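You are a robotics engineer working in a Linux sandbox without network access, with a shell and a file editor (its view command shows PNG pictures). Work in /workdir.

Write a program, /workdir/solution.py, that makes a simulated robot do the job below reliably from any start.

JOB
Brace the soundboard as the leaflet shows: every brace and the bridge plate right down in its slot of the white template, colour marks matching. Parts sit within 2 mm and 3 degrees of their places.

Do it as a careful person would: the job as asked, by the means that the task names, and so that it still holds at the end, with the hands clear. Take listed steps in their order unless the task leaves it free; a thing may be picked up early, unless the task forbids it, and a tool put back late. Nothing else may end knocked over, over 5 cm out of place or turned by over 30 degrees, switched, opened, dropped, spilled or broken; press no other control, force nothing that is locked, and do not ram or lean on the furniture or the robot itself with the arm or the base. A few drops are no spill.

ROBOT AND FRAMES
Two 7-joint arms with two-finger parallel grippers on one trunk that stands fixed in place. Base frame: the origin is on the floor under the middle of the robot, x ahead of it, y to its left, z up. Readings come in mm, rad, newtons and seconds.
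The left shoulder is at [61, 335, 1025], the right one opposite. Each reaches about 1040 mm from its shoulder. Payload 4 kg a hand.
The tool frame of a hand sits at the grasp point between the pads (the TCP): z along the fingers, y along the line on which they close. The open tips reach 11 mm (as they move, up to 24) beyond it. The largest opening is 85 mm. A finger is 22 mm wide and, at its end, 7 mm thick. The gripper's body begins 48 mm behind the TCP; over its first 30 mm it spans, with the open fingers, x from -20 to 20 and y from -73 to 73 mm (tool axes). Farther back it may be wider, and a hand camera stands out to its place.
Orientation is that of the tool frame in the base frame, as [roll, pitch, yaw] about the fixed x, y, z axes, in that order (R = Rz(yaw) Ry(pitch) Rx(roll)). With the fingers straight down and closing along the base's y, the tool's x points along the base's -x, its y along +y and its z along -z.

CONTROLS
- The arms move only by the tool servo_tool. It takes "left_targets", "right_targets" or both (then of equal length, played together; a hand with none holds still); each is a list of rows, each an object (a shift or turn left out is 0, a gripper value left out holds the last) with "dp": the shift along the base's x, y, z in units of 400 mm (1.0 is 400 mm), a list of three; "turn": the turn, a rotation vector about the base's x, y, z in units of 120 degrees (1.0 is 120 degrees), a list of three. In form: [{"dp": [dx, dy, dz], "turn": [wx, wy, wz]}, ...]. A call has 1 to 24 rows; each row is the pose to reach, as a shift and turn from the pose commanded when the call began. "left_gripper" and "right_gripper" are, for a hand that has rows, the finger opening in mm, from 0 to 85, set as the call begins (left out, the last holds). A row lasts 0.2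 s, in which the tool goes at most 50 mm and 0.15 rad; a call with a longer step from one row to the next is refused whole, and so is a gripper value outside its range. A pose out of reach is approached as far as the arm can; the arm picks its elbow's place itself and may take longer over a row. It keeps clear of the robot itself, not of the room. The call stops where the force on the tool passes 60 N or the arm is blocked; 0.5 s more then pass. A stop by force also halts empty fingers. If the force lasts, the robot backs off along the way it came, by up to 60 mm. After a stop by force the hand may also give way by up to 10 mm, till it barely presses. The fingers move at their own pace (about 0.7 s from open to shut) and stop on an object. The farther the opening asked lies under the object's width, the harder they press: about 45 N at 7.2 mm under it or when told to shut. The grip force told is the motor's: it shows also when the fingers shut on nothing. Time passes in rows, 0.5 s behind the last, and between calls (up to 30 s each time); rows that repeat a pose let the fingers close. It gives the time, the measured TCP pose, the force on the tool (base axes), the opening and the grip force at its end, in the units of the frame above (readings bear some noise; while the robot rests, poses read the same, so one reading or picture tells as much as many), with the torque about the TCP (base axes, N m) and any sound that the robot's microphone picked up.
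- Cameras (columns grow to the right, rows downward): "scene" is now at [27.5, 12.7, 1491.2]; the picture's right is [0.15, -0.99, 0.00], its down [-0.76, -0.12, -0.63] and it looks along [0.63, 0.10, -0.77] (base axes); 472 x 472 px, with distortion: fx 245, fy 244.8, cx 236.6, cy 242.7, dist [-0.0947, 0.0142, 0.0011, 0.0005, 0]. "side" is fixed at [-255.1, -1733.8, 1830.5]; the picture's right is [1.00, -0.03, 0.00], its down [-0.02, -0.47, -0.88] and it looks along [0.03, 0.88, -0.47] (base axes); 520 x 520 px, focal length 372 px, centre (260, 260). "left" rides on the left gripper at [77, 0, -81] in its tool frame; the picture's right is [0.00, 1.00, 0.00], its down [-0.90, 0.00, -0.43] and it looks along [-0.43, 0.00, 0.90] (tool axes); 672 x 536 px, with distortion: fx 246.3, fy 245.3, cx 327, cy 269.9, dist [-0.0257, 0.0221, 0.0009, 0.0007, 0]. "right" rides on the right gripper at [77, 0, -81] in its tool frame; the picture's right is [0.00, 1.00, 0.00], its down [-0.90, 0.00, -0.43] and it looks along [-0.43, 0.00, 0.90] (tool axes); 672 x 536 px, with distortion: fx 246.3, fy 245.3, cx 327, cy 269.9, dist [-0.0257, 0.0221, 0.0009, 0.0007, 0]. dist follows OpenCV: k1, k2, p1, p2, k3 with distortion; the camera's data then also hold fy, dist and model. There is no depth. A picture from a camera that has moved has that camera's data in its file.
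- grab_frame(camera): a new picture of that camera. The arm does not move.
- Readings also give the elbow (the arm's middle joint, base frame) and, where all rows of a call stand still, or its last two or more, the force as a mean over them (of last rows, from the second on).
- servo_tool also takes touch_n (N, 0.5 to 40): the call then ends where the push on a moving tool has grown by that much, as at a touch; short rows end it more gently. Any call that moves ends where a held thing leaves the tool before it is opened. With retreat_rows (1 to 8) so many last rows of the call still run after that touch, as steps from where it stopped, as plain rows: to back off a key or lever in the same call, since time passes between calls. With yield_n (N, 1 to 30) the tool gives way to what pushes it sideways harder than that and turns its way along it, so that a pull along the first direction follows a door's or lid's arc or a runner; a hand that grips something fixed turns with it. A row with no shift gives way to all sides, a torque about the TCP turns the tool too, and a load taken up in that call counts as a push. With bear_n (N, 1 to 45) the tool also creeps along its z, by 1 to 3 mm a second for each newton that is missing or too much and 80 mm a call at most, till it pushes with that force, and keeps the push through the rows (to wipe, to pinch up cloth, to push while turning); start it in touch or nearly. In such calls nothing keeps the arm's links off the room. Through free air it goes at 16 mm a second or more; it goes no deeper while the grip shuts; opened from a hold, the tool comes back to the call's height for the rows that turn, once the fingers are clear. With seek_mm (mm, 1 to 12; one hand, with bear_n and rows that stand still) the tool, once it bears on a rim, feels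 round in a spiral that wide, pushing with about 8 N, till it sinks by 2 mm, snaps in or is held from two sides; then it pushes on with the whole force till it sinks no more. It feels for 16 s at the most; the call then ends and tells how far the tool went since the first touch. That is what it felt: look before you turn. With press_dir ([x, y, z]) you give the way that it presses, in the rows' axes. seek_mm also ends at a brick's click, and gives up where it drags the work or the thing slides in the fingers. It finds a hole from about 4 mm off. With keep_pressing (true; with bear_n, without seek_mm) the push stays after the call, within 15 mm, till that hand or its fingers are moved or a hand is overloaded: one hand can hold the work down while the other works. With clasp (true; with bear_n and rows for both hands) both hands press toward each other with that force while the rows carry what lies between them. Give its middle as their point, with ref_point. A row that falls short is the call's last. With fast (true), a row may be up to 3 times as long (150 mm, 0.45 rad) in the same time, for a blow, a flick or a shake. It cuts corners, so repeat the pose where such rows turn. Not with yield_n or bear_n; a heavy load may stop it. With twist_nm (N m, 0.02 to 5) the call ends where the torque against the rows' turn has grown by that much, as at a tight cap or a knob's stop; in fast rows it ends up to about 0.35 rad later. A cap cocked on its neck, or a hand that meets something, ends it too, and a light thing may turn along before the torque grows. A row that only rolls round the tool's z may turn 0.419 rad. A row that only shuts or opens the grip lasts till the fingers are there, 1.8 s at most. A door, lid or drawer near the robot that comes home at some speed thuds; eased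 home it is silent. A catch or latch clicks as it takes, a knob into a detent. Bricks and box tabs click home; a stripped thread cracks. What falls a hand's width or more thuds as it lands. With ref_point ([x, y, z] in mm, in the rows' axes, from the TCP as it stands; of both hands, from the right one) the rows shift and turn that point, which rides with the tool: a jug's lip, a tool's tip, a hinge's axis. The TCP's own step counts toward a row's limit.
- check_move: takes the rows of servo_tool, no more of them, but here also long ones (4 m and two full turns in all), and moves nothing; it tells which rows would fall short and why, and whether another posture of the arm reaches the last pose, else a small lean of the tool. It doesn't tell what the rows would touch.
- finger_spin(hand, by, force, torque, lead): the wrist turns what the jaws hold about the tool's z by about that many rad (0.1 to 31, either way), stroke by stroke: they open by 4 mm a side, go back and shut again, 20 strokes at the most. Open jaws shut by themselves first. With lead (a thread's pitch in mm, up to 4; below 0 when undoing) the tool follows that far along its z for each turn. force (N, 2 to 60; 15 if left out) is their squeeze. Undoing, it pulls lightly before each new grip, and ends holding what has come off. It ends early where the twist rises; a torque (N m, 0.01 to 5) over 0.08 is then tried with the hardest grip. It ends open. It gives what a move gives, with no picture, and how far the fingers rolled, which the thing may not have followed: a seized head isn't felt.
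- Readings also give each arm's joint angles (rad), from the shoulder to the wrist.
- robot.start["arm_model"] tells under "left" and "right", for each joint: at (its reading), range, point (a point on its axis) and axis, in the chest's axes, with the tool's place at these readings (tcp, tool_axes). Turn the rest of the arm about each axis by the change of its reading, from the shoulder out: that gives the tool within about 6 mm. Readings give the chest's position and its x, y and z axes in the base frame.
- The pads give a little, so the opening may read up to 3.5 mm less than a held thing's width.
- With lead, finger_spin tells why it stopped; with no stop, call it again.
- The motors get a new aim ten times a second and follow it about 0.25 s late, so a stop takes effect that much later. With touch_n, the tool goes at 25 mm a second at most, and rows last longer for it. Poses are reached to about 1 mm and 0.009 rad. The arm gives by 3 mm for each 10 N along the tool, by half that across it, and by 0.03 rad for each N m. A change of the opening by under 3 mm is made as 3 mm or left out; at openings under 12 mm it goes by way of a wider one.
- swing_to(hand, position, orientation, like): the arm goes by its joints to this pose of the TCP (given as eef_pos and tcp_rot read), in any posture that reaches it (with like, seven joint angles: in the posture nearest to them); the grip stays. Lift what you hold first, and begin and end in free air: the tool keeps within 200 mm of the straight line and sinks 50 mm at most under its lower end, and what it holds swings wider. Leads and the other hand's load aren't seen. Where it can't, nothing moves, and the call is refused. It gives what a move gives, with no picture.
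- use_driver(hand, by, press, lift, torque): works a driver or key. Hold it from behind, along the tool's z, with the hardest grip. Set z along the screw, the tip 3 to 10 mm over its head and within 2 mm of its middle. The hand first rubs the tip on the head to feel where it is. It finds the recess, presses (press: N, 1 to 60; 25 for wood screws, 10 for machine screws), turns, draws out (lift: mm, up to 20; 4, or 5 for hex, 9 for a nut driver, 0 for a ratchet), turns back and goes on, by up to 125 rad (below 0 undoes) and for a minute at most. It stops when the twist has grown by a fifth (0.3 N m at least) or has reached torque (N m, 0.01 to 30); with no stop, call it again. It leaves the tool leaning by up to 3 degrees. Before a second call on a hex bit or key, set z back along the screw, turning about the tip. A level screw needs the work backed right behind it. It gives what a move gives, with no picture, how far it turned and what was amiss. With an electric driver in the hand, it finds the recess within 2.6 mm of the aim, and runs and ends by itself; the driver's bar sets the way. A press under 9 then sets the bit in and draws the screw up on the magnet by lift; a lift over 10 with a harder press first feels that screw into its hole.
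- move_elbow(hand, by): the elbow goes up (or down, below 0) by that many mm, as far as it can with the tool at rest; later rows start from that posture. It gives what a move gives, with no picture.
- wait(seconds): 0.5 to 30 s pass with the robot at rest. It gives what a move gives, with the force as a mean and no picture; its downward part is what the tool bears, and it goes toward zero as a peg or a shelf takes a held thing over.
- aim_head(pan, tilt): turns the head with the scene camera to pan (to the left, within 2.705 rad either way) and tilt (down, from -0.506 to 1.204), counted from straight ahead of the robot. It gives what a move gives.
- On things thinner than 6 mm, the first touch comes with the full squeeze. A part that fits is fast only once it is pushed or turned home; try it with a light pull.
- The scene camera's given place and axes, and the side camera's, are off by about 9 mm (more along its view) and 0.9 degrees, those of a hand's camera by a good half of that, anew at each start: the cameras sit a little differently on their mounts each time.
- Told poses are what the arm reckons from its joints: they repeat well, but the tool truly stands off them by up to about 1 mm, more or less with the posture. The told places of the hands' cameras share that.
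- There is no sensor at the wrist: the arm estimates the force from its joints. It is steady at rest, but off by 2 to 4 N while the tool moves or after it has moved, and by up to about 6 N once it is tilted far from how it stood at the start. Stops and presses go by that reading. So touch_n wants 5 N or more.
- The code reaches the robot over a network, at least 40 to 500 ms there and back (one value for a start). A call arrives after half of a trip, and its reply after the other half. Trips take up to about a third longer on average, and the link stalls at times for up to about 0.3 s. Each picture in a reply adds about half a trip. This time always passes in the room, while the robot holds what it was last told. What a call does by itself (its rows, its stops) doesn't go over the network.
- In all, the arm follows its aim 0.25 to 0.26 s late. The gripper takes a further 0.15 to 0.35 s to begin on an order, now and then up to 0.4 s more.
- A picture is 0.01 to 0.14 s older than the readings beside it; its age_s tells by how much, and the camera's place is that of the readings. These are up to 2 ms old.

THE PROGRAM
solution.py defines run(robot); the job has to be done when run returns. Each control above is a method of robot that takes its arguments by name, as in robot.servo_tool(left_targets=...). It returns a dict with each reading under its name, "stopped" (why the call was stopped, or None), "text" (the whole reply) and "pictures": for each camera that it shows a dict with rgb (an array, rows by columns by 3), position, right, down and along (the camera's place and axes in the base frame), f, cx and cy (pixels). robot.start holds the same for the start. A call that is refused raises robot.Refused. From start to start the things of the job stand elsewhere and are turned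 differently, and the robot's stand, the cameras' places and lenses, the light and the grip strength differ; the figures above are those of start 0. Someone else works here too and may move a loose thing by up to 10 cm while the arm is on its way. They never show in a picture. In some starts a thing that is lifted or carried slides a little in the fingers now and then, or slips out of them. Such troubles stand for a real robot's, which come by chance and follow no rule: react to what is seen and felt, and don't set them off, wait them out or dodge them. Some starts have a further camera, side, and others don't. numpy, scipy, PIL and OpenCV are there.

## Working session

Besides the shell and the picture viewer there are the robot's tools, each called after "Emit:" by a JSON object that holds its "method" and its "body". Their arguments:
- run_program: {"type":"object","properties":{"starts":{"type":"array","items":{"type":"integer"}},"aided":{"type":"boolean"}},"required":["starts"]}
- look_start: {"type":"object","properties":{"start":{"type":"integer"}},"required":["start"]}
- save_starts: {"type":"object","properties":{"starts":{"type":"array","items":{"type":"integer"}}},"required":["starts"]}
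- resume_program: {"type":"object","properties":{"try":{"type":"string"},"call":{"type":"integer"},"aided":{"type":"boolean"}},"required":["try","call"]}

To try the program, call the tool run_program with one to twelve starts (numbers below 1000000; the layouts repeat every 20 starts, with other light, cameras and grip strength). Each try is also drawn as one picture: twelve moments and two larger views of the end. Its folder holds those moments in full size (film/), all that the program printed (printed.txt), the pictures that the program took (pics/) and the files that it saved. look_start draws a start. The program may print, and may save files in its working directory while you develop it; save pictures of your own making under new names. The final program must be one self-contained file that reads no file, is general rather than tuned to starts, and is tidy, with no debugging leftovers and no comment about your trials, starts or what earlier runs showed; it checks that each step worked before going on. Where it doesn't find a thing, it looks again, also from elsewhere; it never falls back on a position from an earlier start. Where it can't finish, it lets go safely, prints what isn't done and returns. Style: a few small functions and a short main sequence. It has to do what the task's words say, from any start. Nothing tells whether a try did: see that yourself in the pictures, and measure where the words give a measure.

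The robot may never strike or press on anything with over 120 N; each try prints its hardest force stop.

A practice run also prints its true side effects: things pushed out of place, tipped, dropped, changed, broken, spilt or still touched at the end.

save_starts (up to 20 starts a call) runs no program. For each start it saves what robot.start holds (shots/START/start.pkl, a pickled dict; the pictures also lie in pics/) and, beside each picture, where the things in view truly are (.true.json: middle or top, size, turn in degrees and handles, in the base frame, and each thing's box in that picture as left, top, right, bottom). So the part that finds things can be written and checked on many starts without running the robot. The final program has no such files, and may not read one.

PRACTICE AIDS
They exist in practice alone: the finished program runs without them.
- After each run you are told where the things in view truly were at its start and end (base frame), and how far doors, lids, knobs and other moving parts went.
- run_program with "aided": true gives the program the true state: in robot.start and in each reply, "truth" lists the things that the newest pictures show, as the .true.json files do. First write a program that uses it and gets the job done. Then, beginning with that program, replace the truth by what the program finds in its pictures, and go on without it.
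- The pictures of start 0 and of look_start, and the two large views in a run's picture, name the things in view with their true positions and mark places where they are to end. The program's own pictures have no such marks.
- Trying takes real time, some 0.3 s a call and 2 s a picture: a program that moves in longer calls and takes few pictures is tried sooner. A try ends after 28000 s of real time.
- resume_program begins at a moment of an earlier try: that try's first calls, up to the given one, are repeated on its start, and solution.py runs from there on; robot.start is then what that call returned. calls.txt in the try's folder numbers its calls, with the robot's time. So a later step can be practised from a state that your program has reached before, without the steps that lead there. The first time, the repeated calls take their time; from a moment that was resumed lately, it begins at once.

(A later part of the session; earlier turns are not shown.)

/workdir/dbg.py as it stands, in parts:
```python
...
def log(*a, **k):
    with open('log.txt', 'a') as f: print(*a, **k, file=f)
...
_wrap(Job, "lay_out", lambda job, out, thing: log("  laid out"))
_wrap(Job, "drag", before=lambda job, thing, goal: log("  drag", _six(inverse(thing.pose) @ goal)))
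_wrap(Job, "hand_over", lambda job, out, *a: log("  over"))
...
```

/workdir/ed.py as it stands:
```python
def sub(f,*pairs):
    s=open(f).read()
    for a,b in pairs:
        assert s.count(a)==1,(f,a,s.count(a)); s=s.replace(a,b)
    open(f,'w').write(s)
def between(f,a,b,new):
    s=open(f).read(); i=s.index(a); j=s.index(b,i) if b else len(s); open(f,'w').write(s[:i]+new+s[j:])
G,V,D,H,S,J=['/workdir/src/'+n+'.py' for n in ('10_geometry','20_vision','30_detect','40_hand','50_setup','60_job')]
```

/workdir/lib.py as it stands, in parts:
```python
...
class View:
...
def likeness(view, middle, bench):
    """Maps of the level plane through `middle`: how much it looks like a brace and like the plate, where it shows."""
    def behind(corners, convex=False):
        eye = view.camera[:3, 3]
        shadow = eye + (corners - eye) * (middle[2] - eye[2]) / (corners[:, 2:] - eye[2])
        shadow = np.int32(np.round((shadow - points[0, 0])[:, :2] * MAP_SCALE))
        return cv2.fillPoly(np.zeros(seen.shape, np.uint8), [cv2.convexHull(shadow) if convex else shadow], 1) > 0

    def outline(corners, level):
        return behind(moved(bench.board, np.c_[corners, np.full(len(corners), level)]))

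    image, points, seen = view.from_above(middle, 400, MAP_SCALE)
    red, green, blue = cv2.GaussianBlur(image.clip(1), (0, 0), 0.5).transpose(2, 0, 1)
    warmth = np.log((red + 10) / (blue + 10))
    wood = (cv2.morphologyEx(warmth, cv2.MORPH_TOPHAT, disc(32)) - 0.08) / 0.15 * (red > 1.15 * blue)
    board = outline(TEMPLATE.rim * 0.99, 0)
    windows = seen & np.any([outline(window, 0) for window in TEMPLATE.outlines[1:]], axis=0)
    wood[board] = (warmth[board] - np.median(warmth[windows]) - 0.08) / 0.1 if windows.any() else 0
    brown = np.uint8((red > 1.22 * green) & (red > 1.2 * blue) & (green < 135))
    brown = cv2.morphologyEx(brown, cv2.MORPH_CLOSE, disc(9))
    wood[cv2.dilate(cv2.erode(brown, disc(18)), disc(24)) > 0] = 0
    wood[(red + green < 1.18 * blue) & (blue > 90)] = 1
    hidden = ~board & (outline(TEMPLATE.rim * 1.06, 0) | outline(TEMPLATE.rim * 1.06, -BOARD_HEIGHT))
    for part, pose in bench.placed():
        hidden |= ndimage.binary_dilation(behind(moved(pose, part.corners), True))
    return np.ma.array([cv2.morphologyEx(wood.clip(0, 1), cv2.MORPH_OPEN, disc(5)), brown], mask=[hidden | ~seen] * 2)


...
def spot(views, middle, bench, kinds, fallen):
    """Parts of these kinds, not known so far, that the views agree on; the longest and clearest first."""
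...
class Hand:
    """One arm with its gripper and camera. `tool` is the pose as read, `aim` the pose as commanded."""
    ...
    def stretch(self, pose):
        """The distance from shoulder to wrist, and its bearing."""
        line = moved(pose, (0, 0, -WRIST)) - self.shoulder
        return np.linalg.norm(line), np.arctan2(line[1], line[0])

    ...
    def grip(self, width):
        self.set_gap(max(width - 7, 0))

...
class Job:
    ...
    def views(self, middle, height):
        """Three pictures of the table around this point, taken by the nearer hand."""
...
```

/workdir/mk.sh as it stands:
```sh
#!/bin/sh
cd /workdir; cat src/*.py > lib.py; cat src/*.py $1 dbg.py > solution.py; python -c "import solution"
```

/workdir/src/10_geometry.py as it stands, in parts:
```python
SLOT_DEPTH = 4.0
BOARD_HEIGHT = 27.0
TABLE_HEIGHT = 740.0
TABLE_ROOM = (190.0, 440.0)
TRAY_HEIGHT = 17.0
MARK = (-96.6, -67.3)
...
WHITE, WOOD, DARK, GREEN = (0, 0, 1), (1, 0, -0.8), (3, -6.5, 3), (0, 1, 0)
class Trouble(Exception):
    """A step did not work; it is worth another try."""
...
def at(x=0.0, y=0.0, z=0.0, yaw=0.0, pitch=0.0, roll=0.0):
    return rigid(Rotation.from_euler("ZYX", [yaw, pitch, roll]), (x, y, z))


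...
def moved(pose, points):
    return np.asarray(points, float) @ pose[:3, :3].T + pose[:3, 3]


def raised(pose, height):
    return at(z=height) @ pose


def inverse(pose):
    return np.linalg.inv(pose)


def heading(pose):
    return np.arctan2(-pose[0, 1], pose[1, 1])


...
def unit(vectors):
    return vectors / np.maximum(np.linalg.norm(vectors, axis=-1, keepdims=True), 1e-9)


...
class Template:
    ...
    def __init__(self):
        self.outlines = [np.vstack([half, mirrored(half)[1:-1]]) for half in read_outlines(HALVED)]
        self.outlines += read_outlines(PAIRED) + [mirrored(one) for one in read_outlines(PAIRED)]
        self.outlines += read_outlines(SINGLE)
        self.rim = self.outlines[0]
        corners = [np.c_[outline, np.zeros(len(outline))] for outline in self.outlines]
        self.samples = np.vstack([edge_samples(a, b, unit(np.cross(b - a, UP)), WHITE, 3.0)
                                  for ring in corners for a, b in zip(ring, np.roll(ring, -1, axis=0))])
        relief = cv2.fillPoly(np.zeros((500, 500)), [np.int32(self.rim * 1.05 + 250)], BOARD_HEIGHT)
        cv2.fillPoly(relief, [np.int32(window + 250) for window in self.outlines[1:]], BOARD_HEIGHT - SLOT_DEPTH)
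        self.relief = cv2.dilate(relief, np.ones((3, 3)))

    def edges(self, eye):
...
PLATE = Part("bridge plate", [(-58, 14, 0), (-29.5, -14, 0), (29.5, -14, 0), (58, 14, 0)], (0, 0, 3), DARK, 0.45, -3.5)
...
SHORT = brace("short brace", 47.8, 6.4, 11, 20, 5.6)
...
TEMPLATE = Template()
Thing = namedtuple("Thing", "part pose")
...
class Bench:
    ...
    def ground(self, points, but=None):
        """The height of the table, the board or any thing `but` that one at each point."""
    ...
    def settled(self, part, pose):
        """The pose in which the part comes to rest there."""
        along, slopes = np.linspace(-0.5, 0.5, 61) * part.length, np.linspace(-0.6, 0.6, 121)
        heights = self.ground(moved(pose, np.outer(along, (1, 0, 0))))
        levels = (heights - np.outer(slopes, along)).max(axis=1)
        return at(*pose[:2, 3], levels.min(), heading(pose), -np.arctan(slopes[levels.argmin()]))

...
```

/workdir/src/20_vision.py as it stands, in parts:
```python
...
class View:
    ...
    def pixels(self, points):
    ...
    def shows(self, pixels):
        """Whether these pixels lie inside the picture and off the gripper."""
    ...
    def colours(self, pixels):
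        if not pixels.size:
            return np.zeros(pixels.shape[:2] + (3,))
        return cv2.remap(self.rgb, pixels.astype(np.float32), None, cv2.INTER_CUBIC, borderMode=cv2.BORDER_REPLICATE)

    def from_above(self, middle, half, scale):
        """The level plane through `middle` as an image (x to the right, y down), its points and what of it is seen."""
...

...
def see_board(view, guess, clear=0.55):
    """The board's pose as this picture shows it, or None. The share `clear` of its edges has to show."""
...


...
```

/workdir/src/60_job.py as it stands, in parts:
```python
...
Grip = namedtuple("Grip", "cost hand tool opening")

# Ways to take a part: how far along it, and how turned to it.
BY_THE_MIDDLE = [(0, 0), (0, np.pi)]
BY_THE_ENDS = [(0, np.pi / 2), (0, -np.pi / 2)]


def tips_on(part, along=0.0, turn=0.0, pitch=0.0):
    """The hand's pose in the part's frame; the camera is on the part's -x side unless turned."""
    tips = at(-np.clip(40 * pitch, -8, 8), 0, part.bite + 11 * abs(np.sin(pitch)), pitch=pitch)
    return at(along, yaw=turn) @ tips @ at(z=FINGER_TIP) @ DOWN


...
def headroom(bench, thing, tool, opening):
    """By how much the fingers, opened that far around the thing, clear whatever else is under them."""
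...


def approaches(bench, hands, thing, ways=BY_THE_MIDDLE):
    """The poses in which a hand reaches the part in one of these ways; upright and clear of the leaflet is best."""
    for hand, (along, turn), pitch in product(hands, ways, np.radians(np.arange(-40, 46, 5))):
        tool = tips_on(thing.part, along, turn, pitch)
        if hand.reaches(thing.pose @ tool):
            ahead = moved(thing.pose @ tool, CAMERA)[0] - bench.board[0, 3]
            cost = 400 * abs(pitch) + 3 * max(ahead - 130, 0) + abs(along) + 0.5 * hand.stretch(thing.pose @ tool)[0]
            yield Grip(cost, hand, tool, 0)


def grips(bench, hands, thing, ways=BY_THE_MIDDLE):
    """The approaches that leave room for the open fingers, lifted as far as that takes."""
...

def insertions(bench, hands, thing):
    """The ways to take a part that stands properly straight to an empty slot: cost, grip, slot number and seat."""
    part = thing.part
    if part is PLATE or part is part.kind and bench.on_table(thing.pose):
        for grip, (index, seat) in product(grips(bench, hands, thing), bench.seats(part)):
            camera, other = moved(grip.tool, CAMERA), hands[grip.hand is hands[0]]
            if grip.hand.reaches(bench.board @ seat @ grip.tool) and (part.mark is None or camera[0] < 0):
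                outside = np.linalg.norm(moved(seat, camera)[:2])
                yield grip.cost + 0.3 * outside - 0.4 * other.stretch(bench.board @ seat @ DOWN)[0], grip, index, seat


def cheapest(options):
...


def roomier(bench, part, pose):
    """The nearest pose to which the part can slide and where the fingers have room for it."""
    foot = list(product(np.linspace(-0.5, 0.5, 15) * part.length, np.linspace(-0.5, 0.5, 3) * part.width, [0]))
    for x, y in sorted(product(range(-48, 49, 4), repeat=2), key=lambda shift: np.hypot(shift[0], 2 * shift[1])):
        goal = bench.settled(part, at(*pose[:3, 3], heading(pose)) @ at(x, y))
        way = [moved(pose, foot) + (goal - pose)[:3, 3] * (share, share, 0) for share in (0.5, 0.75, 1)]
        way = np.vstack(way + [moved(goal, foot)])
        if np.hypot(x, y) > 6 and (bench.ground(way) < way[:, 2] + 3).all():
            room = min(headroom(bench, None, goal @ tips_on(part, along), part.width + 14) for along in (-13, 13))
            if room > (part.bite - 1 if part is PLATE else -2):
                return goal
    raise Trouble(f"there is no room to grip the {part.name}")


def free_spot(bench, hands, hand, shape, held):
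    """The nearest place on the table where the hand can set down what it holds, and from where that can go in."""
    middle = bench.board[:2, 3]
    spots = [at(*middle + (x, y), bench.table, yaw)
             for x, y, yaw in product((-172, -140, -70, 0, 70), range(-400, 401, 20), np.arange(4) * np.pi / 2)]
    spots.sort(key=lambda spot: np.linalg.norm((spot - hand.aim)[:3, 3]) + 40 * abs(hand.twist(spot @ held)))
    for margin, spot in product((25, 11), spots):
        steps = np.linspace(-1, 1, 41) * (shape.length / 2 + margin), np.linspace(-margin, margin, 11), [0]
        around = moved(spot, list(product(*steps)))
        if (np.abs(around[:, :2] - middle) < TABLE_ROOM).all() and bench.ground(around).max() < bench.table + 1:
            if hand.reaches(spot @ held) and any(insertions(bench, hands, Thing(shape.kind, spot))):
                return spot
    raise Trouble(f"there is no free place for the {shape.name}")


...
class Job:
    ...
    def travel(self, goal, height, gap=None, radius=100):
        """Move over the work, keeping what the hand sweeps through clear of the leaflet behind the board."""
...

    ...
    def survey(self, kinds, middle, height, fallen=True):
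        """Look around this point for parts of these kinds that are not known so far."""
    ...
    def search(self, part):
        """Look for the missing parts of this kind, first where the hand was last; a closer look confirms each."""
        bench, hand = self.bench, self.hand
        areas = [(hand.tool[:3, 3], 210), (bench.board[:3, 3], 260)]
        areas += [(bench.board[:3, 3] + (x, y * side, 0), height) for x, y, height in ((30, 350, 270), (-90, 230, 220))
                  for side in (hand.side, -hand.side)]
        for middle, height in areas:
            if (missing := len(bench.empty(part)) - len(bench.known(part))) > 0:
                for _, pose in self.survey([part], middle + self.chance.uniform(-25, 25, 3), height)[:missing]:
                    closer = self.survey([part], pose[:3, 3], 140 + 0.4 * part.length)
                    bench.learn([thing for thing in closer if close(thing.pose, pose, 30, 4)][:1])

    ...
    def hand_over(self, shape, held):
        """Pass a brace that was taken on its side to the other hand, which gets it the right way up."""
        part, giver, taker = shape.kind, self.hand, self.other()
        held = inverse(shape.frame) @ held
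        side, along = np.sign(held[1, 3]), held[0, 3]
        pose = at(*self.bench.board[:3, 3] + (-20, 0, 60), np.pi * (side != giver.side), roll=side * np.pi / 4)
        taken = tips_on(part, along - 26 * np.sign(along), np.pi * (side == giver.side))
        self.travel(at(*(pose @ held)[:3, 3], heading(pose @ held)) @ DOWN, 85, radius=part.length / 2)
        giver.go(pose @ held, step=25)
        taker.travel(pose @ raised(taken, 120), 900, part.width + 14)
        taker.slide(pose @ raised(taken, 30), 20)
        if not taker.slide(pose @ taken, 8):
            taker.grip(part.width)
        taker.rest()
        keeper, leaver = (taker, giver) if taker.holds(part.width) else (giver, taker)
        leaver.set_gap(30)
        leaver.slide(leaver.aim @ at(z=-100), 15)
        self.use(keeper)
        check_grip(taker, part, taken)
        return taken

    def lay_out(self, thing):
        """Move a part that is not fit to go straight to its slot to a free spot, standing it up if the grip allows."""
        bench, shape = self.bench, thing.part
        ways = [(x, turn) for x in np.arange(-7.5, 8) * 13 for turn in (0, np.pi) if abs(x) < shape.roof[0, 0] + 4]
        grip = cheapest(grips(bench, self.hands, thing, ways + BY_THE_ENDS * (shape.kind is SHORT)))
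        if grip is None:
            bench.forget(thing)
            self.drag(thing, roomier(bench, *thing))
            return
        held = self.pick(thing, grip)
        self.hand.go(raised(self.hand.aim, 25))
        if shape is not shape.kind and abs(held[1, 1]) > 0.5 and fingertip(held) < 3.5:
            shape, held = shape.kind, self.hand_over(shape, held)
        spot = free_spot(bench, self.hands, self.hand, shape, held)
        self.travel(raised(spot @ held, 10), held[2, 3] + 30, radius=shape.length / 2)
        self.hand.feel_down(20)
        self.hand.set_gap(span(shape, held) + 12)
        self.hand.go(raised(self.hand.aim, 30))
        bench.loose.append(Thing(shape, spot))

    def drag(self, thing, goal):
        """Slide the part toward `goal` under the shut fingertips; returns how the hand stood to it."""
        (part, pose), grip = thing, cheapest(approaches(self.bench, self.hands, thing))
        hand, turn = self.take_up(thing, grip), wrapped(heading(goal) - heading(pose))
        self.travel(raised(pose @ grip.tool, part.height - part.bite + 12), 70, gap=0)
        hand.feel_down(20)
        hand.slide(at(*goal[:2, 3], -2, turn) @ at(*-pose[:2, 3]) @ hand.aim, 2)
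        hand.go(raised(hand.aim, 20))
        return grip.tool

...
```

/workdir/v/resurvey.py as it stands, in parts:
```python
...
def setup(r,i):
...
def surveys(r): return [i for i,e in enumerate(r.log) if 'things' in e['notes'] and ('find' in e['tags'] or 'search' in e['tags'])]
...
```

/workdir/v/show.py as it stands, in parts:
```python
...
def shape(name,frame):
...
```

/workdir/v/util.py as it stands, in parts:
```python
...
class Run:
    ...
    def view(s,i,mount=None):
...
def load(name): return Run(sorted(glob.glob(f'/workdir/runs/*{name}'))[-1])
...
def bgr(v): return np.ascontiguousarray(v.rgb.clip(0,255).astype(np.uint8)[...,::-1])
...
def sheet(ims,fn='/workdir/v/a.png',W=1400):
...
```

View /workdir/v/a.png

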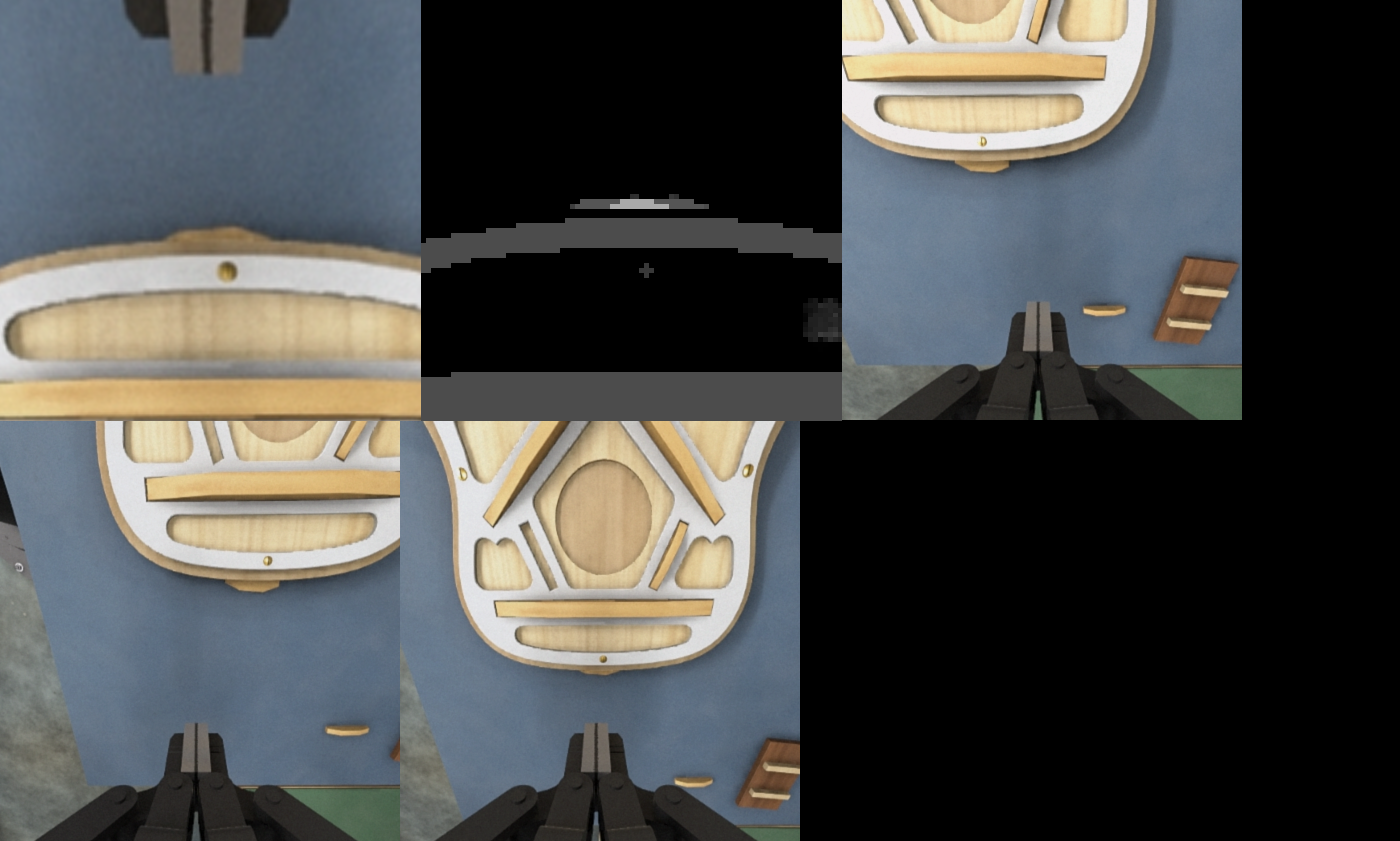

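```bash
cd /workdir/v; cat util.py; python - <<'E'
from hunt import *
ims=[]
for name in ('031_start140','031_start142'):
    r=load(name); S=surveys(r)
    for k,i in enumerate(S[:4]): print(k,i,r.log[i]['notes']['middle'].round(),[(t[0],t[2][:3,3].round(1),round(np.degrees(heading(t[2])))) for t in r.log[i]['notes']['things']])
    i=S[1]
    for j in (i-2,i): ims.append(bgr(r.view(j))[:420, 30:630])
sheet(ims)
E
```

```text
import sys,pickle,glob,json,os
sys.path.insert(0,'/workdir')
from lib import *
from PIL import Image
np.set_printoptions(precision=2,suppress=True,linewidth=200)
def six(p): return np.r_[p[:3,3],1000*Rotation.from_matrix(p[:3,:3]).as_rotvec()]
def rundir(n): return glob.glob(f'/workdir/runs/{n:03d}_*') if isinstance(n,int) else glob.glob(f'/workdir/runs/*{n}')[-1:]
class Run:
    def __init__(s,d):
        s.d=d; s.log=pickle.load(open(d+'/views.pkl','rb'))
        s.files=sorted([f for f in glob.glob(d+'/pics/*.png') if not os.path.basename(f).startswith('000')],key=lambda f:int(os.path.basename(f).split('_')[0]))
        if len(s.files)!=len(s.log): print('mismatch',len(s.files),len(s.log))
        s.start=int(d.split('start')[-1].split('_')[0])
    def gains(s,hand):
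        if not hasattr(s,'G'): s.G={}
        if hand not in s.G:
            s.G[hand]=np.ones(3)
            if not os.environ.get('NOWB'):
                i=[k for k,e in enumerate(s.log) if e['hand']==hand and e['tags'][0]=='calibrate'][0]
                b=[e['notes']['board'] for e in s.log if 'things' in e['notes']][0]; v=s.view(i)
                s.G[hand]=white_balance(v,see_board(v,b))
        return s.G[hand]
    def view(s,i,mount=None):
        e=s.log[i]; pic=dict(e['pic'],rgb=np.array(Image.open(s.files[i]).convert('RGB')))
        v=View(pic,e['gains'] if 'gains' in e else s.gains(e['hand']),e['mount'] if mount is None else mount,e['tool'],e['gap']); v.index=i; return v
    def list(s):
        for i,e in enumerate(s.log): print(i,os.path.basename(s.files[i]),e['tags'],e['tool'][:3,3],round(np.degrees(heading(e['tool']))),e['gap'],list(e['notes']))
def load(name): return Run(sorted(glob.glob(f'/workdir/runs/*{name}'))[-1])
def layout(s):
    T={}
    for f in glob.glob(f'/workdir/shots/{s%20}/pics/*.true.json'):
        for t in json.load(open(f))['things']: T[(t['name'],tuple(t['centre']))]=t
    return list(T.values())
def bgr(v): return np.ascontiguousarray(v.rgb.clip(0,255).astype(np.uint8)[...,::-1])
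def draw(v,th,pose,s=3,crop=True,im=None):
    E=v.find_edges(th,pose,2); P,w=E.points,E.trust; q=v.pixels(moved(pose,P))
    if im is None: im=cv2.resize(bgr(v),None,fx=s,fy=s,interpolation=cv2.INTER_CUBIC)
    for a,ww in zip(q,w): cv2.circle(im,tuple(np.int32((a+.5)*s)),1,(0,255,0) if ww>.2 else (0,0,255),-1)
    if not crop or not len(q): return im
    lo=np.int32(np.maximum(q.min(0)-14,0)*s); hi=np.int32((q.max(0)+14)*s); return im[lo[1]:hi[1],lo[0]:hi[0]]
def sheet(ims,fn='/workdir/v/a.png',W=1400):
    rows=[];x=0;cur=[]
    for i in ims:
        i=i[:,:W]
        if i.ndim==2: i=np.dstack([i]*3)
        if x+i.shape[1]>W: rows.append(cur);cur=[];x=0
        cur.append(i);x+=i.shape[1]
    rows.append(cur); out=[]
    for r in rows:
        R=np.zeros((max(i.shape[0] for i in r),W,3),np.uint8);x=0
        for i in r: R[:i.shape[0],x:x+i.shape[1]]=np.clip(i,0,255);x+=i.shape[1]
        out.append(R)
    cv2.imwrite(fn,np.vstack(out))
NAMES={'red-m':RED,'blue-m':BLUE,'thick':THICK,'long t':LONG_BAR,'short t':SHORT_BAR,'short b':SHORT,'rosew':PLATE}
def part_of(t):
    for k,p in NAMES.items():
        if t['name'].startswith(k): return p
0 22 [649.  78. 740.] []
1 25 [584.  93. 740.] []
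2 28 [ 612. -276.  740.] [('bridge plate', array([ 701.4, -129.2,  740.1]), -171)]
3 31 [ 701. -129.  740.] [('bridge plate', array([ 701.1, -129.6,  740.1]), -171)]
0 22 [ 516. -135.  741.] []
1 25 [492. -81. 741.] []
2 28 [ 536. -402.  741.] [('bridge plate', array([ 580.4, -270.5,  740.6]), 14)]
3 31 [ 580. -270.  741.] [('bridge plate', array([ 580.5, -271. ,  740.6]), 14)]
```

View /workdir/v/a.png

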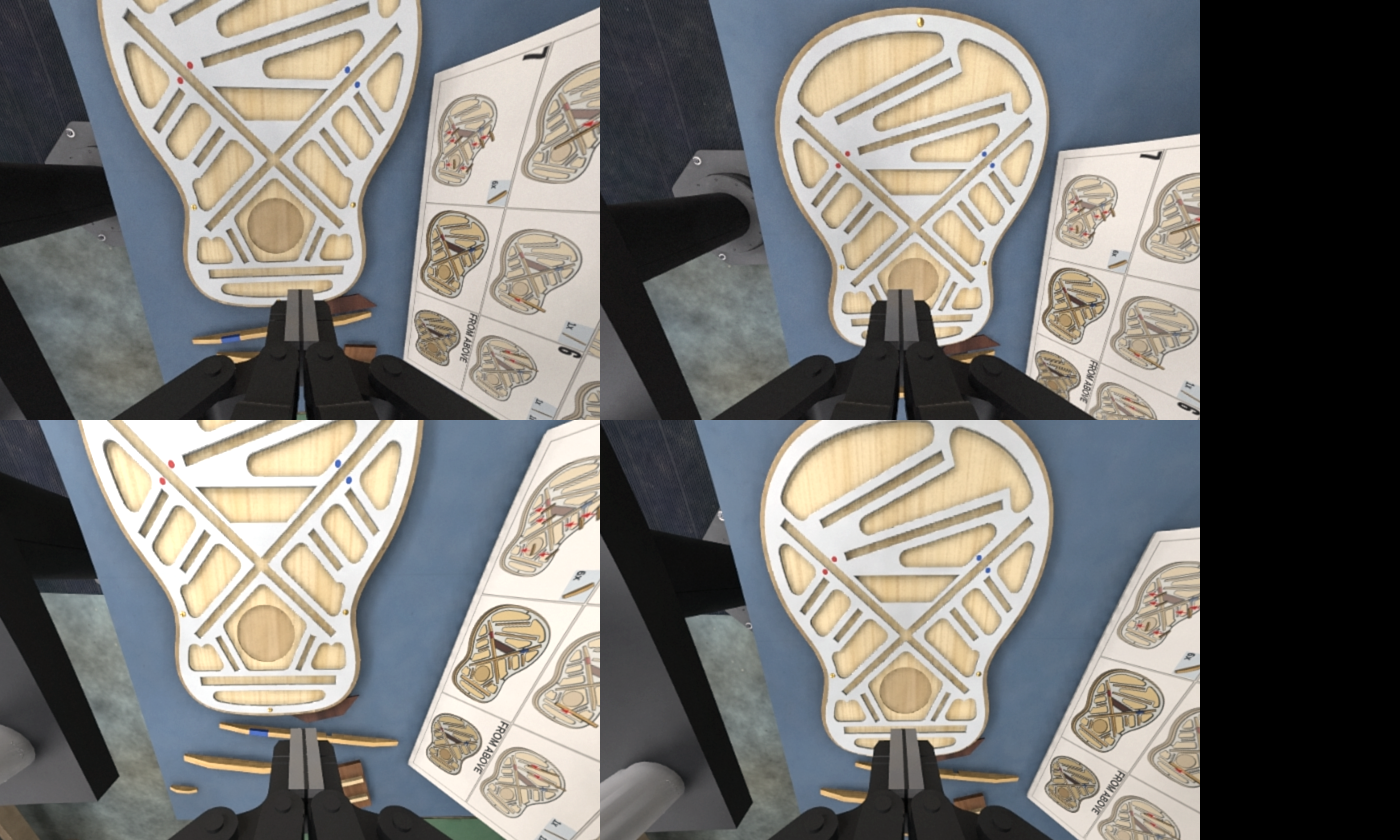

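```bash
cd /workdir/v; cat > gmap.py <<'E'
from hunt import *
def gmap(bench,views,c,R,sc,things=()):
    im,pts,seen=views[0].from_above(np.r_[c[:2],bench.table+3],R,sc); im=np.ascontiguousarray(im[...,::-1].clip(0,255).astype(np.uint8))
    g=(bench.ground(pts.reshape(-1,3))-bench.table).reshape(pts.shape[:2])
    e=cv2.Canny(np.uint8(g>1)*255,50,100)>0; im[e]=(0,255,0)
    for part,pose in things:
        q=(moved(pose,part.footprint)-pts[0,0])[:,:2]*sc; cv2.polylines(im,[np.int32(q)],True,(0,0,255),1)
    return im
if __name__=='__main__':
  ims=[]
  for name in ('031_start140','031_start142'):
    r=load(name); S=surveys(r); i=S[3]; views,mid,bench,kinds=setup(r,i)
    things=spot(views,mid,bench,kinds,True)
    ims.append(gmap(bench,views,mid,130,2.6,things))
  sheet(ims)
E
python gmap.py
```

```text
(no output)
```

View /workdir/v/a.png

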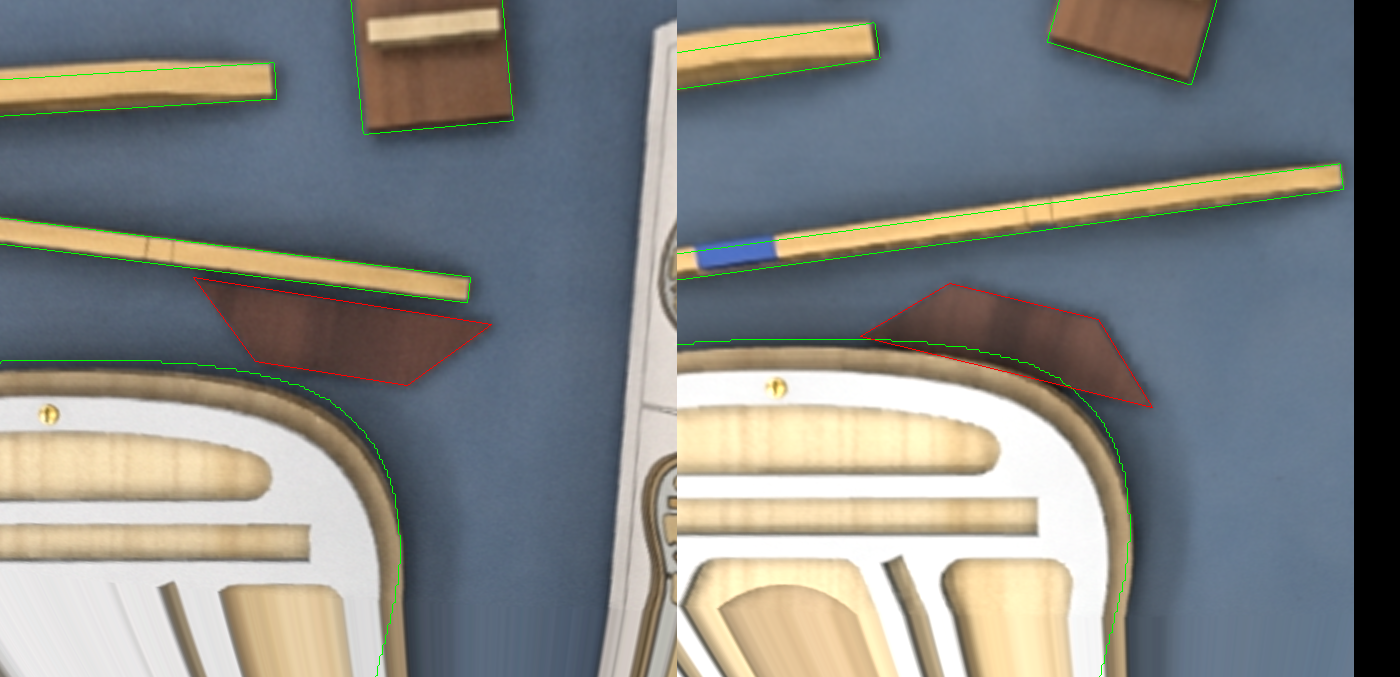

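```bash
cd /workdir/v; cat > base.py <<'E'
from hunt import *
import collections
rows=[]
for name in ('031_start140','031_start142','031_start147'):
    r=load(name); b=[e['notes']['board'] for e in r.log if 'things' in e['notes']][0]
    for i,e in enumerate(r.log[:22]):
        if e['tags'][0] not in('calibrate','views'): continue
        v=r.view(i, [x for x in r.log if x['hand']==e['hand']][-1]['mount']); B=see_board(v,b)
        if B is None: continue
        n=len(TEMPLATE.rim); rim=TEMPLATE.rim
        t=unit(np.roll(rim,-1,0)-np.roll(rim,1,0)); out=np.c_[t[:,1],-t[:,0]]
        eye=moved(inverse(B),v.camera[:3,3])
        for k in range(n):
            s=np.arange(-2,30,.1); P=np.c_[rim[k]+s[:,None]*out[k],np.zeros(len(s))]
            q=v.pixels(moved(B,P))
            if not v.shows(q).all(): continue
            c=v.colours(q[None])[0]; w=c@np.array(WOOD); g=ndimage.gaussian_filter1d(w,6,order=1); j=g.argmin()
            if c[-1,2]<c[-1,0]+10 or g[j]>-.8: continue
            slope=((rim[k]+s[j]*out[k]-eye[:2])@out[k])/eye[2]
            rows.append((k,s[j],slope))
rows=np.array(rows)
for lo,hi in ((0,6),(6,14),(14,22),(22,32),(32,38),(38,44)):
  k=np.minimum(rows[:,0],n-rows[:,0]); m=(k>=lo)&(k<hi)
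  for sg in (1,-1):
    mm=m&(rows[:,2]*sg>.02)&(abs(rows[:,2])<1)
    if mm.sum()<8: continue
    s,sl=rows[mm,1],rows[mm,2]
    f=least_squares(lambda p:(s+p[1]*sl)-p[0],[6,10],loss='cauchy',f_scale=.3); print(lo,hi,sg,mm.sum(),f.x.round(2),np.median(abs(f.fun)).round(2))
E
python base.py
```

```text
0 6 1 109 [7.92 7.09] 0.08
0 6 -1 33 [ 6.3  33.04] 0.48
6 14 1 272 [7.88 7.03] 0.14
14 22 1 327 [8.17 7.09] 0.22
22 32 1 258 [7.87 7.2 ] 0.12
32 38 1 112 [7.79 7.06] 0.07
32 38 -1 25 [8.1  8.16] 0.15
38 44 1 46 [7.75 6.95] 0.11
38 44 -1 21 [ 6.91 29.21] 1.92
```

```bash
cd /workdir; cp -r src old/src_031; python - <<'E'
from ed import *
sub(G,("""        relief = cv2.fillPoly(np.zeros((500, 500)), [np.int32(self.rim * 1.05 + 250)], BOARD_HEIGHT)
        cv2.fillPoly(relief, [np.int32(window + 250) for window in self.outlines[1:]], BOARD_HEIGHT - SLOT_DEPTH)
        self.relief = cv2.dilate(relief, np.ones((3, 3)))
""","""        relief = np.zeros((500, 500))
        for outlines, height in (([self.widened(BASE_MARGIN)], BASE_HEIGHT), ([self.rim], BOARD_HEIGHT),
                                 (self.outlines[1:], BOARD_HEIGHT - SLOT_DEPTH)):
            cv2.fillPoly(relief, [np.int32(outline + 250) for outline in outlines], height)
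        self.relief = cv2.dilate(relief, np.ones((3, 3)))

    def widened(self, margin):
        tangents = unit(np.roll(self.rim, -1, axis=0) - np.roll(self.rim, 1, axis=0))
        return self.rim + margin * tangents[:, ::-1] * (1, -1)
"""))
sub('src/00_head.py',("BOARD_HEIGHT = 27.0\n","BOARD_HEIGHT = 27.0\nBASE_HEIGHT = 20.0\nBASE_MARGIN = 8.0\n"))
sub(D,("""    board = outline(TEMPLATE.rim * 0.99, 0)
""","""    board, base = outline(TEMPLATE.widened(-1.5), 0), TEMPLATE.widened(BASE_MARGIN + 1.5)
"""),("""(outline(TEMPLATE.rim * 1.06, 0) | outline(TEMPLATE.rim * 1.06, -BOARD_HEIGHT))""","""(outline(base, BASE_HEIGHT - BOARD_HEIGHT) | outline(base, -BOARD_HEIGHT))"""))
sub(J,("""# Ways to take a part: how far along it, and how turned to it.
BY_THE_MIDDLE = [(0, 0), (0, np.pi)]
BY_THE_ENDS = [(0, np.pi / 2), (0, -np.pi / 2)]


def tips_on(part, along=0.0, turn=0.0, pitch=0.0):
""","""# Ways to set the fingers on a part: where on it, and how turned to it.
BY_THE_MIDDLE = [at(), at(yaw=np.pi)]
BY_THE_ENDS = [at(yaw=np.pi / 2), at(yaw=-np.pi / 2)]
BY_AN_EDGE = [at(y=aside) @ way for aside in (-8, -4, 0, 4, 8) for way in BY_THE_MIDDLE]


def tips_on(part, way, pitch=0.0):
"""),("return at(along, yaw=turn) @ tips @","return way @ tips @"),
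("""    for hand, (along, turn), pitch in product(hands, ways, np.radians(np.arange(-40, 46, 5))):
        tool = tips_on(thing.part, along, turn, pitch)
""","""    for hand, way, pitch in product(hands, ways, np.radians(np.arange(-40, 46, 5))):
        tool = tips_on(thing.part, way, pitch)
"""),
("""            cost = 400 * abs(pitch) + 3 * max(ahead - 130, 0) + abs(along) + 0.5 * hand.stretch(thing.pose @ tool)[0]
            yield Grip(cost, hand, tool, 0)
""","""            cost = 400 * abs(pitch) + 3 * max(ahead - 130, 0) + 0.5 * hand.stretch(thing.pose @ tool)[0]
            yield Grip(cost + abs(way[0, 3]) + 3 * abs(way[1, 3]), hand, tool, 0)
"""),
("""def insertions(bench""",'''def touches(bench, hands, thing, ways):
    """The approaches for the shut fingertips, on top of the part; those that would meet something else cost more."""
    for cost, hand, tool, _ in approaches(bench, hands, thing, ways):
        top = raised(tool, thing.part.height - thing.part.bite)
        yield Grip(cost + 60 * max(1 - headroom(bench, thing, thing.pose @ top, 2), 0), hand, top, 0)


def insertions(bench'''),
("tips_on(part, along - 26 * np.sign(along), np.pi * (side == giver.side))","tips_on(part, at(along - 26 * np.sign(along), yaw=np.pi * (side == giver.side)))"),
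("""ways = [(x, turn) for x in np.arange(-7.5, 8) * 13 for turn in (0, np.pi) if abs(x) < shape.roof[0, 0] + 4]""",
 """ways = [at(x) @ way for x in np.arange(-7.5, 8) * 13 for way in BY_THE_MIDDLE if abs(x) < shape.roof[0, 0] + 4]"""),
("self.drag(thing, roomier(bench, *thing))","self.drag(thing, roomier(bench, *thing), BY_AN_EDGE)"),
("def drag(self, thing, goal):","def drag(self, thing, goal, ways=BY_THE_MIDDLE):"),
("""        (part, pose), grip = thing, cheapest(approaches(self.bench, self.hands, thing))
""","""        pose, grip = thing.pose, cheapest(touches(self.bench, self.hands, thing, ways))
"""),
("self.travel(raised(pose @ grip.tool, part.height - part.bite + 12), 70, gap=0)","self.travel(raised(pose @ grip.tool, 12), 70, gap=0)"),
("""                    closer = self.survey([part], pose[:3, 3], 140 + 0.4 * part.length)
""","""                    outside = pose[:3, 3] + 45 * unit((pose - bench.board)[:3, 3])
                    closer = self.survey([part], outside, 140 + 0.4 * part.length)
"""),
)
between(J,"def roomier(","def free_spot(",'''def roomier(bench, part, pose):
    """The nearest pose to which the part can slide and where the fingers have room for it."""
    foot = np.vstack(np.linspace(part.footprint, np.roll(part.footprint, 1, axis=0), 12)) * (0.9, 0.7, 1)
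    limit = max(TABLE_ROOM[0] - 30, abs((pose - bench.board)[0, 3]))
    for x, y in sorted(product(range(-100, 101, 4), repeat=2), key=lambda shift: np.hypot(shift[0], 2 * shift[1])):
        goal = bench.settled(part, at(*pose[:3, 3], heading(pose)) @ at(x, y))
        way = [moved(pose, foot) + (goal - pose)[:3, 3] * (share, share, 0) for share in (0.25, 0.5, 0.75, 1)]
        way = np.vstack(way + [moved(goal, foot)])
        if np.hypot(x, y) > 6 and abs((goal - bench.board)[0, 3]) < limit and (bench.ground(way) < way[:, 2] + 3).all():
            room = min(headroom(bench, None, goal @ tips_on(part, at(along)), part.width + 14) for along in (-9, 9))
            if room > (part.bite - 1 if part is PLATE else -2):
                return goal
    raise Trouble(f"there is no room to grip the {part.name}")


''')
sub('dbg.py',("before=lambda job, thing, goal: log","before=lambda job, thing, goal, *a: log"))
E
cat ed.py; ./mk.sh; sed -n '/^def roomier/,/^def free_spot/p' src/60_job.py | tail -6
cd v; cat > room.py <<'E'
from gmap import *
import time
class R: start={f'{h}_{k}':v for h in('left','right') for k,v in (('tcp_rot',[3.14,0,3.14]),('eef_pos',[400,0,1000]),('finger_gap',0),('grasp_force',0),('joint angles',[0]*7))}
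hands=Hand(R,'right'),Hand(R,'left')
ims=[]
for name,k in (('031_start140',3),('031_start142',3),('031_start147',9),('031_start147',10),('031_start147',7)):
    r=load(name); S=surveys(r); i=S[k]; views,mid,bench,kinds=setup(r,i)
    things=spot(views,mid,bench,kinds,True); print(name,k,[(t.part.name,t.pose[:3,3]) for t in things])
    for t in things[:1]:
        ways=[at(x)@w for x in np.arange(-7.5,8)*13 for w in BY_THE_MIDDLE if abs(x)<t.part.roof[0,0]+4]
        g=cheapest(grips(bench,hands,t,ways+BY_THE_ENDS*(t.part.kind is SHORT))); print('grip',g and (six(g.tool),g.opening))
        t0=time.time(); goal=roomier(bench,*t); g=cheapest(touches(bench,hands,t,BY_AN_EDGE)); print(six(inverse(t.pose)@goal),g.cost,six(g.tool),time.time()-t0)
        ims.append(gmap(bench,views,t.pose[:3,3],115,2,[t,Thing(t.part,goal)]))
sheet(ims)
E
python room.py
```

```text
def sub(f,*pairs):
    s=open(f).read()
    for a,b in pairs:
        assert s.count(a)==1,(f,a,s.count(a)); s=s.replace(a,b)
    open(f,'w').write(s)
def between(f,a,b,new):
    s=open(f).read(); i=s.index(a); j=s.index(b,i) if b else len(s); open(f,'w').write(s[:i]+new+s[j:])
G,V,D,H,S,J=['/workdir/src/'+n+'.py' for n in ('10_geometry','20_vision','30_detect','40_hand','50_setup','60_job')]
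            if room > (part.bite - 1 if part is PLATE else -2):
                return goal
    raise Trouble(f"there is no room to grip the {part.name}")


def free_spot(bench, hands, hand, shape, held):Traceback (most recent call last):
  File "<stdin>", line 15, in <module>
  File "/workdir/ed.py", line 4, in sub
    assert s.count(a)==1,(f,a,s.count(a)); s=s.replace(a,b)
           ^^^^^^^^^^^^^
AssertionError: ('src/00_head.py', 'BOARD_HEIGHT = 27.0\n', 0)
Traceback (most recent call last):
  File "<string>", line 1, in <module>
    import solution
  File "/workdir/solution.py", line 244, in <module>
    TEMPLATE = Template()
  File "/workdir/solution.py", line 157, in __init__
    for outlines, height in (([self.widened(BASE_MARGIN)], BASE_HEIGHT), ([self.rim], BOARD_HEIGHT),
                                            ^^^^^^^^^^^
NameError: name 'BASE_MARGIN' is not defined
Traceback (most recent call last):
  File "/workdir/v/room.py", line 1, in <module>
    from gmap import *
  File "/workdir/v/gmap.py", line 1, in <module>
    from hunt import *
  File "/workdir/v/hunt.py", line 1, in <module>
    from resurvey import *
  File "/workdir/v/resurvey.py", line 1, in <module>
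    from show import *
  File "/workdir/v/show.py", line 1, in <module>
    from util import *
  File "/workdir/v/util.py", line 3, in <module>
    from lib import *
  File "/workdir/lib.py", line 244, in <module>
    TEMPLATE = Template()
  File "/workdir/lib.py", line 157, in __init__
    for outlines, height in (([self.widened(BASE_MARGIN)], BASE_HEIGHT), ([self.rim], BOARD_HEIGHT),
                                            ^^^^^^^^^^^
NameError: name 'BASE_MARGIN' is not defined
```

View /workdir/v/a.png

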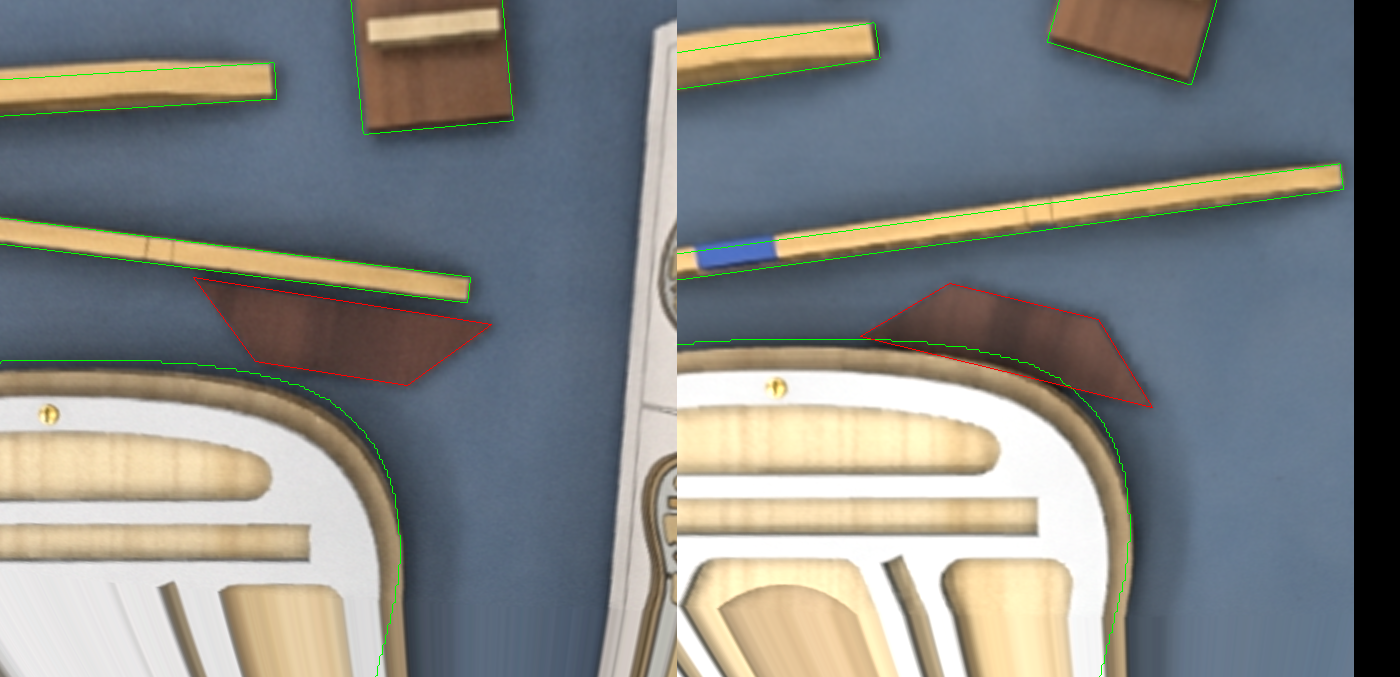

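```bash
cd /workdir; python - <<'E'
from ed import *
sub(G,("BOARD_HEIGHT = 27.0\n","BOARD_HEIGHT = 27.0\nBASE_HEIGHT = 20.0\nBASE_MARGIN = 8.0\n"))
sub(D,("""    board = outline(TEMPLATE.rim * 0.99, 0)
""","""    board, base = outline(TEMPLATE.widened(-1.5), 0), TEMPLATE.widened(BASE_MARGIN + 1.5)
"""),("""(outline(TEMPLATE.rim * 1.06, 0) | outline(TEMPLATE.rim * 1.06, -BOARD_HEIGHT))""","""(outline(base, BASE_HEIGHT - BOARD_HEIGHT) | outline(base, -BOARD_HEIGHT))"""))
sub(J,("""# Ways to take a part: how far along it, and how turned to it.
BY_THE_MIDDLE = [(0, 0), (0, np.pi)]
BY_THE_ENDS = [(0, np.pi / 2), (0, -np.pi / 2)]


def tips_on(part, along=0.0, turn=0.0, pitch=0.0):
""","""# Ways to set the fingers on a part: where on it, and how turned to it.
BY_THE_MIDDLE = [at(), at(yaw=np.pi)]
BY_THE_ENDS = [at(yaw=np.pi / 2), at(yaw=-np.pi / 2)]
BY_AN_EDGE = [at(y=aside) @ way for aside in (-8, -4, 0, 4, 8) for way in BY_THE_MIDDLE]


def tips_on(part, way, pitch=0.0):
"""),("return at(along, yaw=turn) @ tips @","return way @ tips @"),
("""    for hand, (along, turn), pitch in product(hands, ways, np.radians(np.arange(-40, 46, 5))):
        tool = tips_on(thing.part, along, turn, pitch)
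""","""    for hand, way, pitch in product(hands, ways, np.radians(np.arange(-40, 46, 5))):
        tool = tips_on(thing.part, way, pitch)
"""),
("""            cost = 400 * abs(pitch) + 3 * max(ahead - 130, 0) + abs(along) + 0.5 * hand.stretch(thing.pose @ tool)[0]
            yield Grip(cost, hand, tool, 0)
""","""            cost = 400 * abs(pitch) + 3 * max(ahead - 130, 0) + 0.5 * hand.stretch(thing.pose @ tool)[0]
            yield Grip(cost + abs(way[0, 3]) + 3 * abs(way[1, 3]), hand, tool, 0)
"""),
("""def insertions(bench""",'''def touches(bench, hands, thing, ways):
    """The approaches for the shut fingertips, on top of the part; those that would meet something else cost more."""
    for cost, hand, tool, _ in approaches(bench, hands, thing, ways):
        top = raised(tool, thing.part.height - thing.part.bite)
        yield Grip(cost + 60 * max(1 - headroom(bench, thing, thing.pose @ top, 2), 0), hand, top, 0)


def insertions(bench'''),
("tips_on(part, along - 26 * np.sign(along), np.pi * (side == giver.side))","tips_on(part, at(along - 26 * np.sign(along), yaw=np.pi * (side == giver.side)))"),
("""ways = [(x, turn) for x in np.arange(-7.5, 8) * 13 for turn in (0, np.pi) if abs(x) < shape.roof[0, 0] + 4]""",
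 """ways = [at(x) @ way for x in np.arange(-7.5, 8) * 13 for way in BY_THE_MIDDLE if abs(x) < shape.roof[0, 0] + 4]"""),
("self.drag(thing, roomier(bench, *thing))","self.drag(thing, roomier(bench, *thing), BY_AN_EDGE)"),
("def drag(self, thing, goal):","def drag(self, thing, goal, ways=BY_THE_MIDDLE):"),
("""        (part, pose), grip = thing, cheapest(approaches(self.bench, self.hands, thing))
""","""        pose, grip = thing.pose, cheapest(touches(self.bench, self.hands, thing, ways))
"""),
("self.travel(raised(pose @ grip.tool, part.height - part.bite + 12), 70, gap=0)","self.travel(raised(pose @ grip.tool, 12), 70, gap=0)"),
("""                    closer = self.survey([part], pose[:3, 3], 140 + 0.4 * part.length)
""","""                    outside = pose[:3, 3] + 45 * unit((pose - bench.board)[:3, 3])
                    closer = self.survey([part], outside, 140 + 0.4 * part.length)
"""),
)
sub('dbg.py',("before=lambda job, thing, goal: log","before=lambda job, thing, goal, *a: log"))
between(J,"def roomier(","def free_spot(",'''def roomier(bench, part, pose):
    """The nearest pose to which the part can slide and where the fingers have room for it."""
    foot = np.vstack(np.linspace(part.footprint, np.roll(part.footprint, 1, axis=0), 12)) * (0.9, 0.7, 1)
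    limit = max(TABLE_ROOM[0] - 30, abs((pose - bench.board)[0, 3]))
    for x, y in sorted(product(range(-100, 101, 4), repeat=2), key=lambda shift: np.hypot(shift[0], 2 * shift[1])):
        goal = bench.settled(part, at(*pose[:3, 3], heading(pose)) @ at(x, y))
        way = [moved(pose, foot) + (goal - pose)[:3, 3] * (share, share, 0) for share in (0.25, 0.5, 0.75, 1)]
        way = np.vstack(way + [moved(goal, foot)])
        if np.hypot(x, y) > 6 and abs((goal - bench.board)[0, 3]) < limit and (bench.ground(way) < way[:, 2] + 3).all():
            room = min(headroom(bench, None, goal @ tips_on(part, at(along)), part.width + 14) for along in (-9, 9))
            if room > (part.bite - 1 if part is PLATE else -2):
                return goal
    raise Trouble(f"there is no room to grip the {part.name}")


''')
E
./mk.sh; cd v; python room.py
```

```text
031_start140 3 [('bridge plate', array([ 701.08, -129.58,  740.14]))]
grip None
[-44.    -8.     0.18  -0.     0.06   0.  ] 359.1791469607593 [   -1.4      0.      27.87 -3138.6      0.     137.03] 0.2865769863128662
031_start142 3 [('bridge plate', array([ 580.48, -270.96,  740.55]))]
grip None
[ 48.   -16.     0.03  -0.    -0.02  -0.  ] 274.9399379095459 [   0.     -4.     27.      0.   3141.59    0.  ] 0.384824275970459
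031_start147 9 [('short brace', array([ 546.53, -221.11,  740.9 ]))]
grip None
[ -0.   -24.     0.17  -0.    -0.21  -0.  ] 559.9899448326428 [   0.     -8.     30.4     0.   3141.59    0.  ] 0.31557250022888184
031_start147 10 []
031_start147 7 []
```

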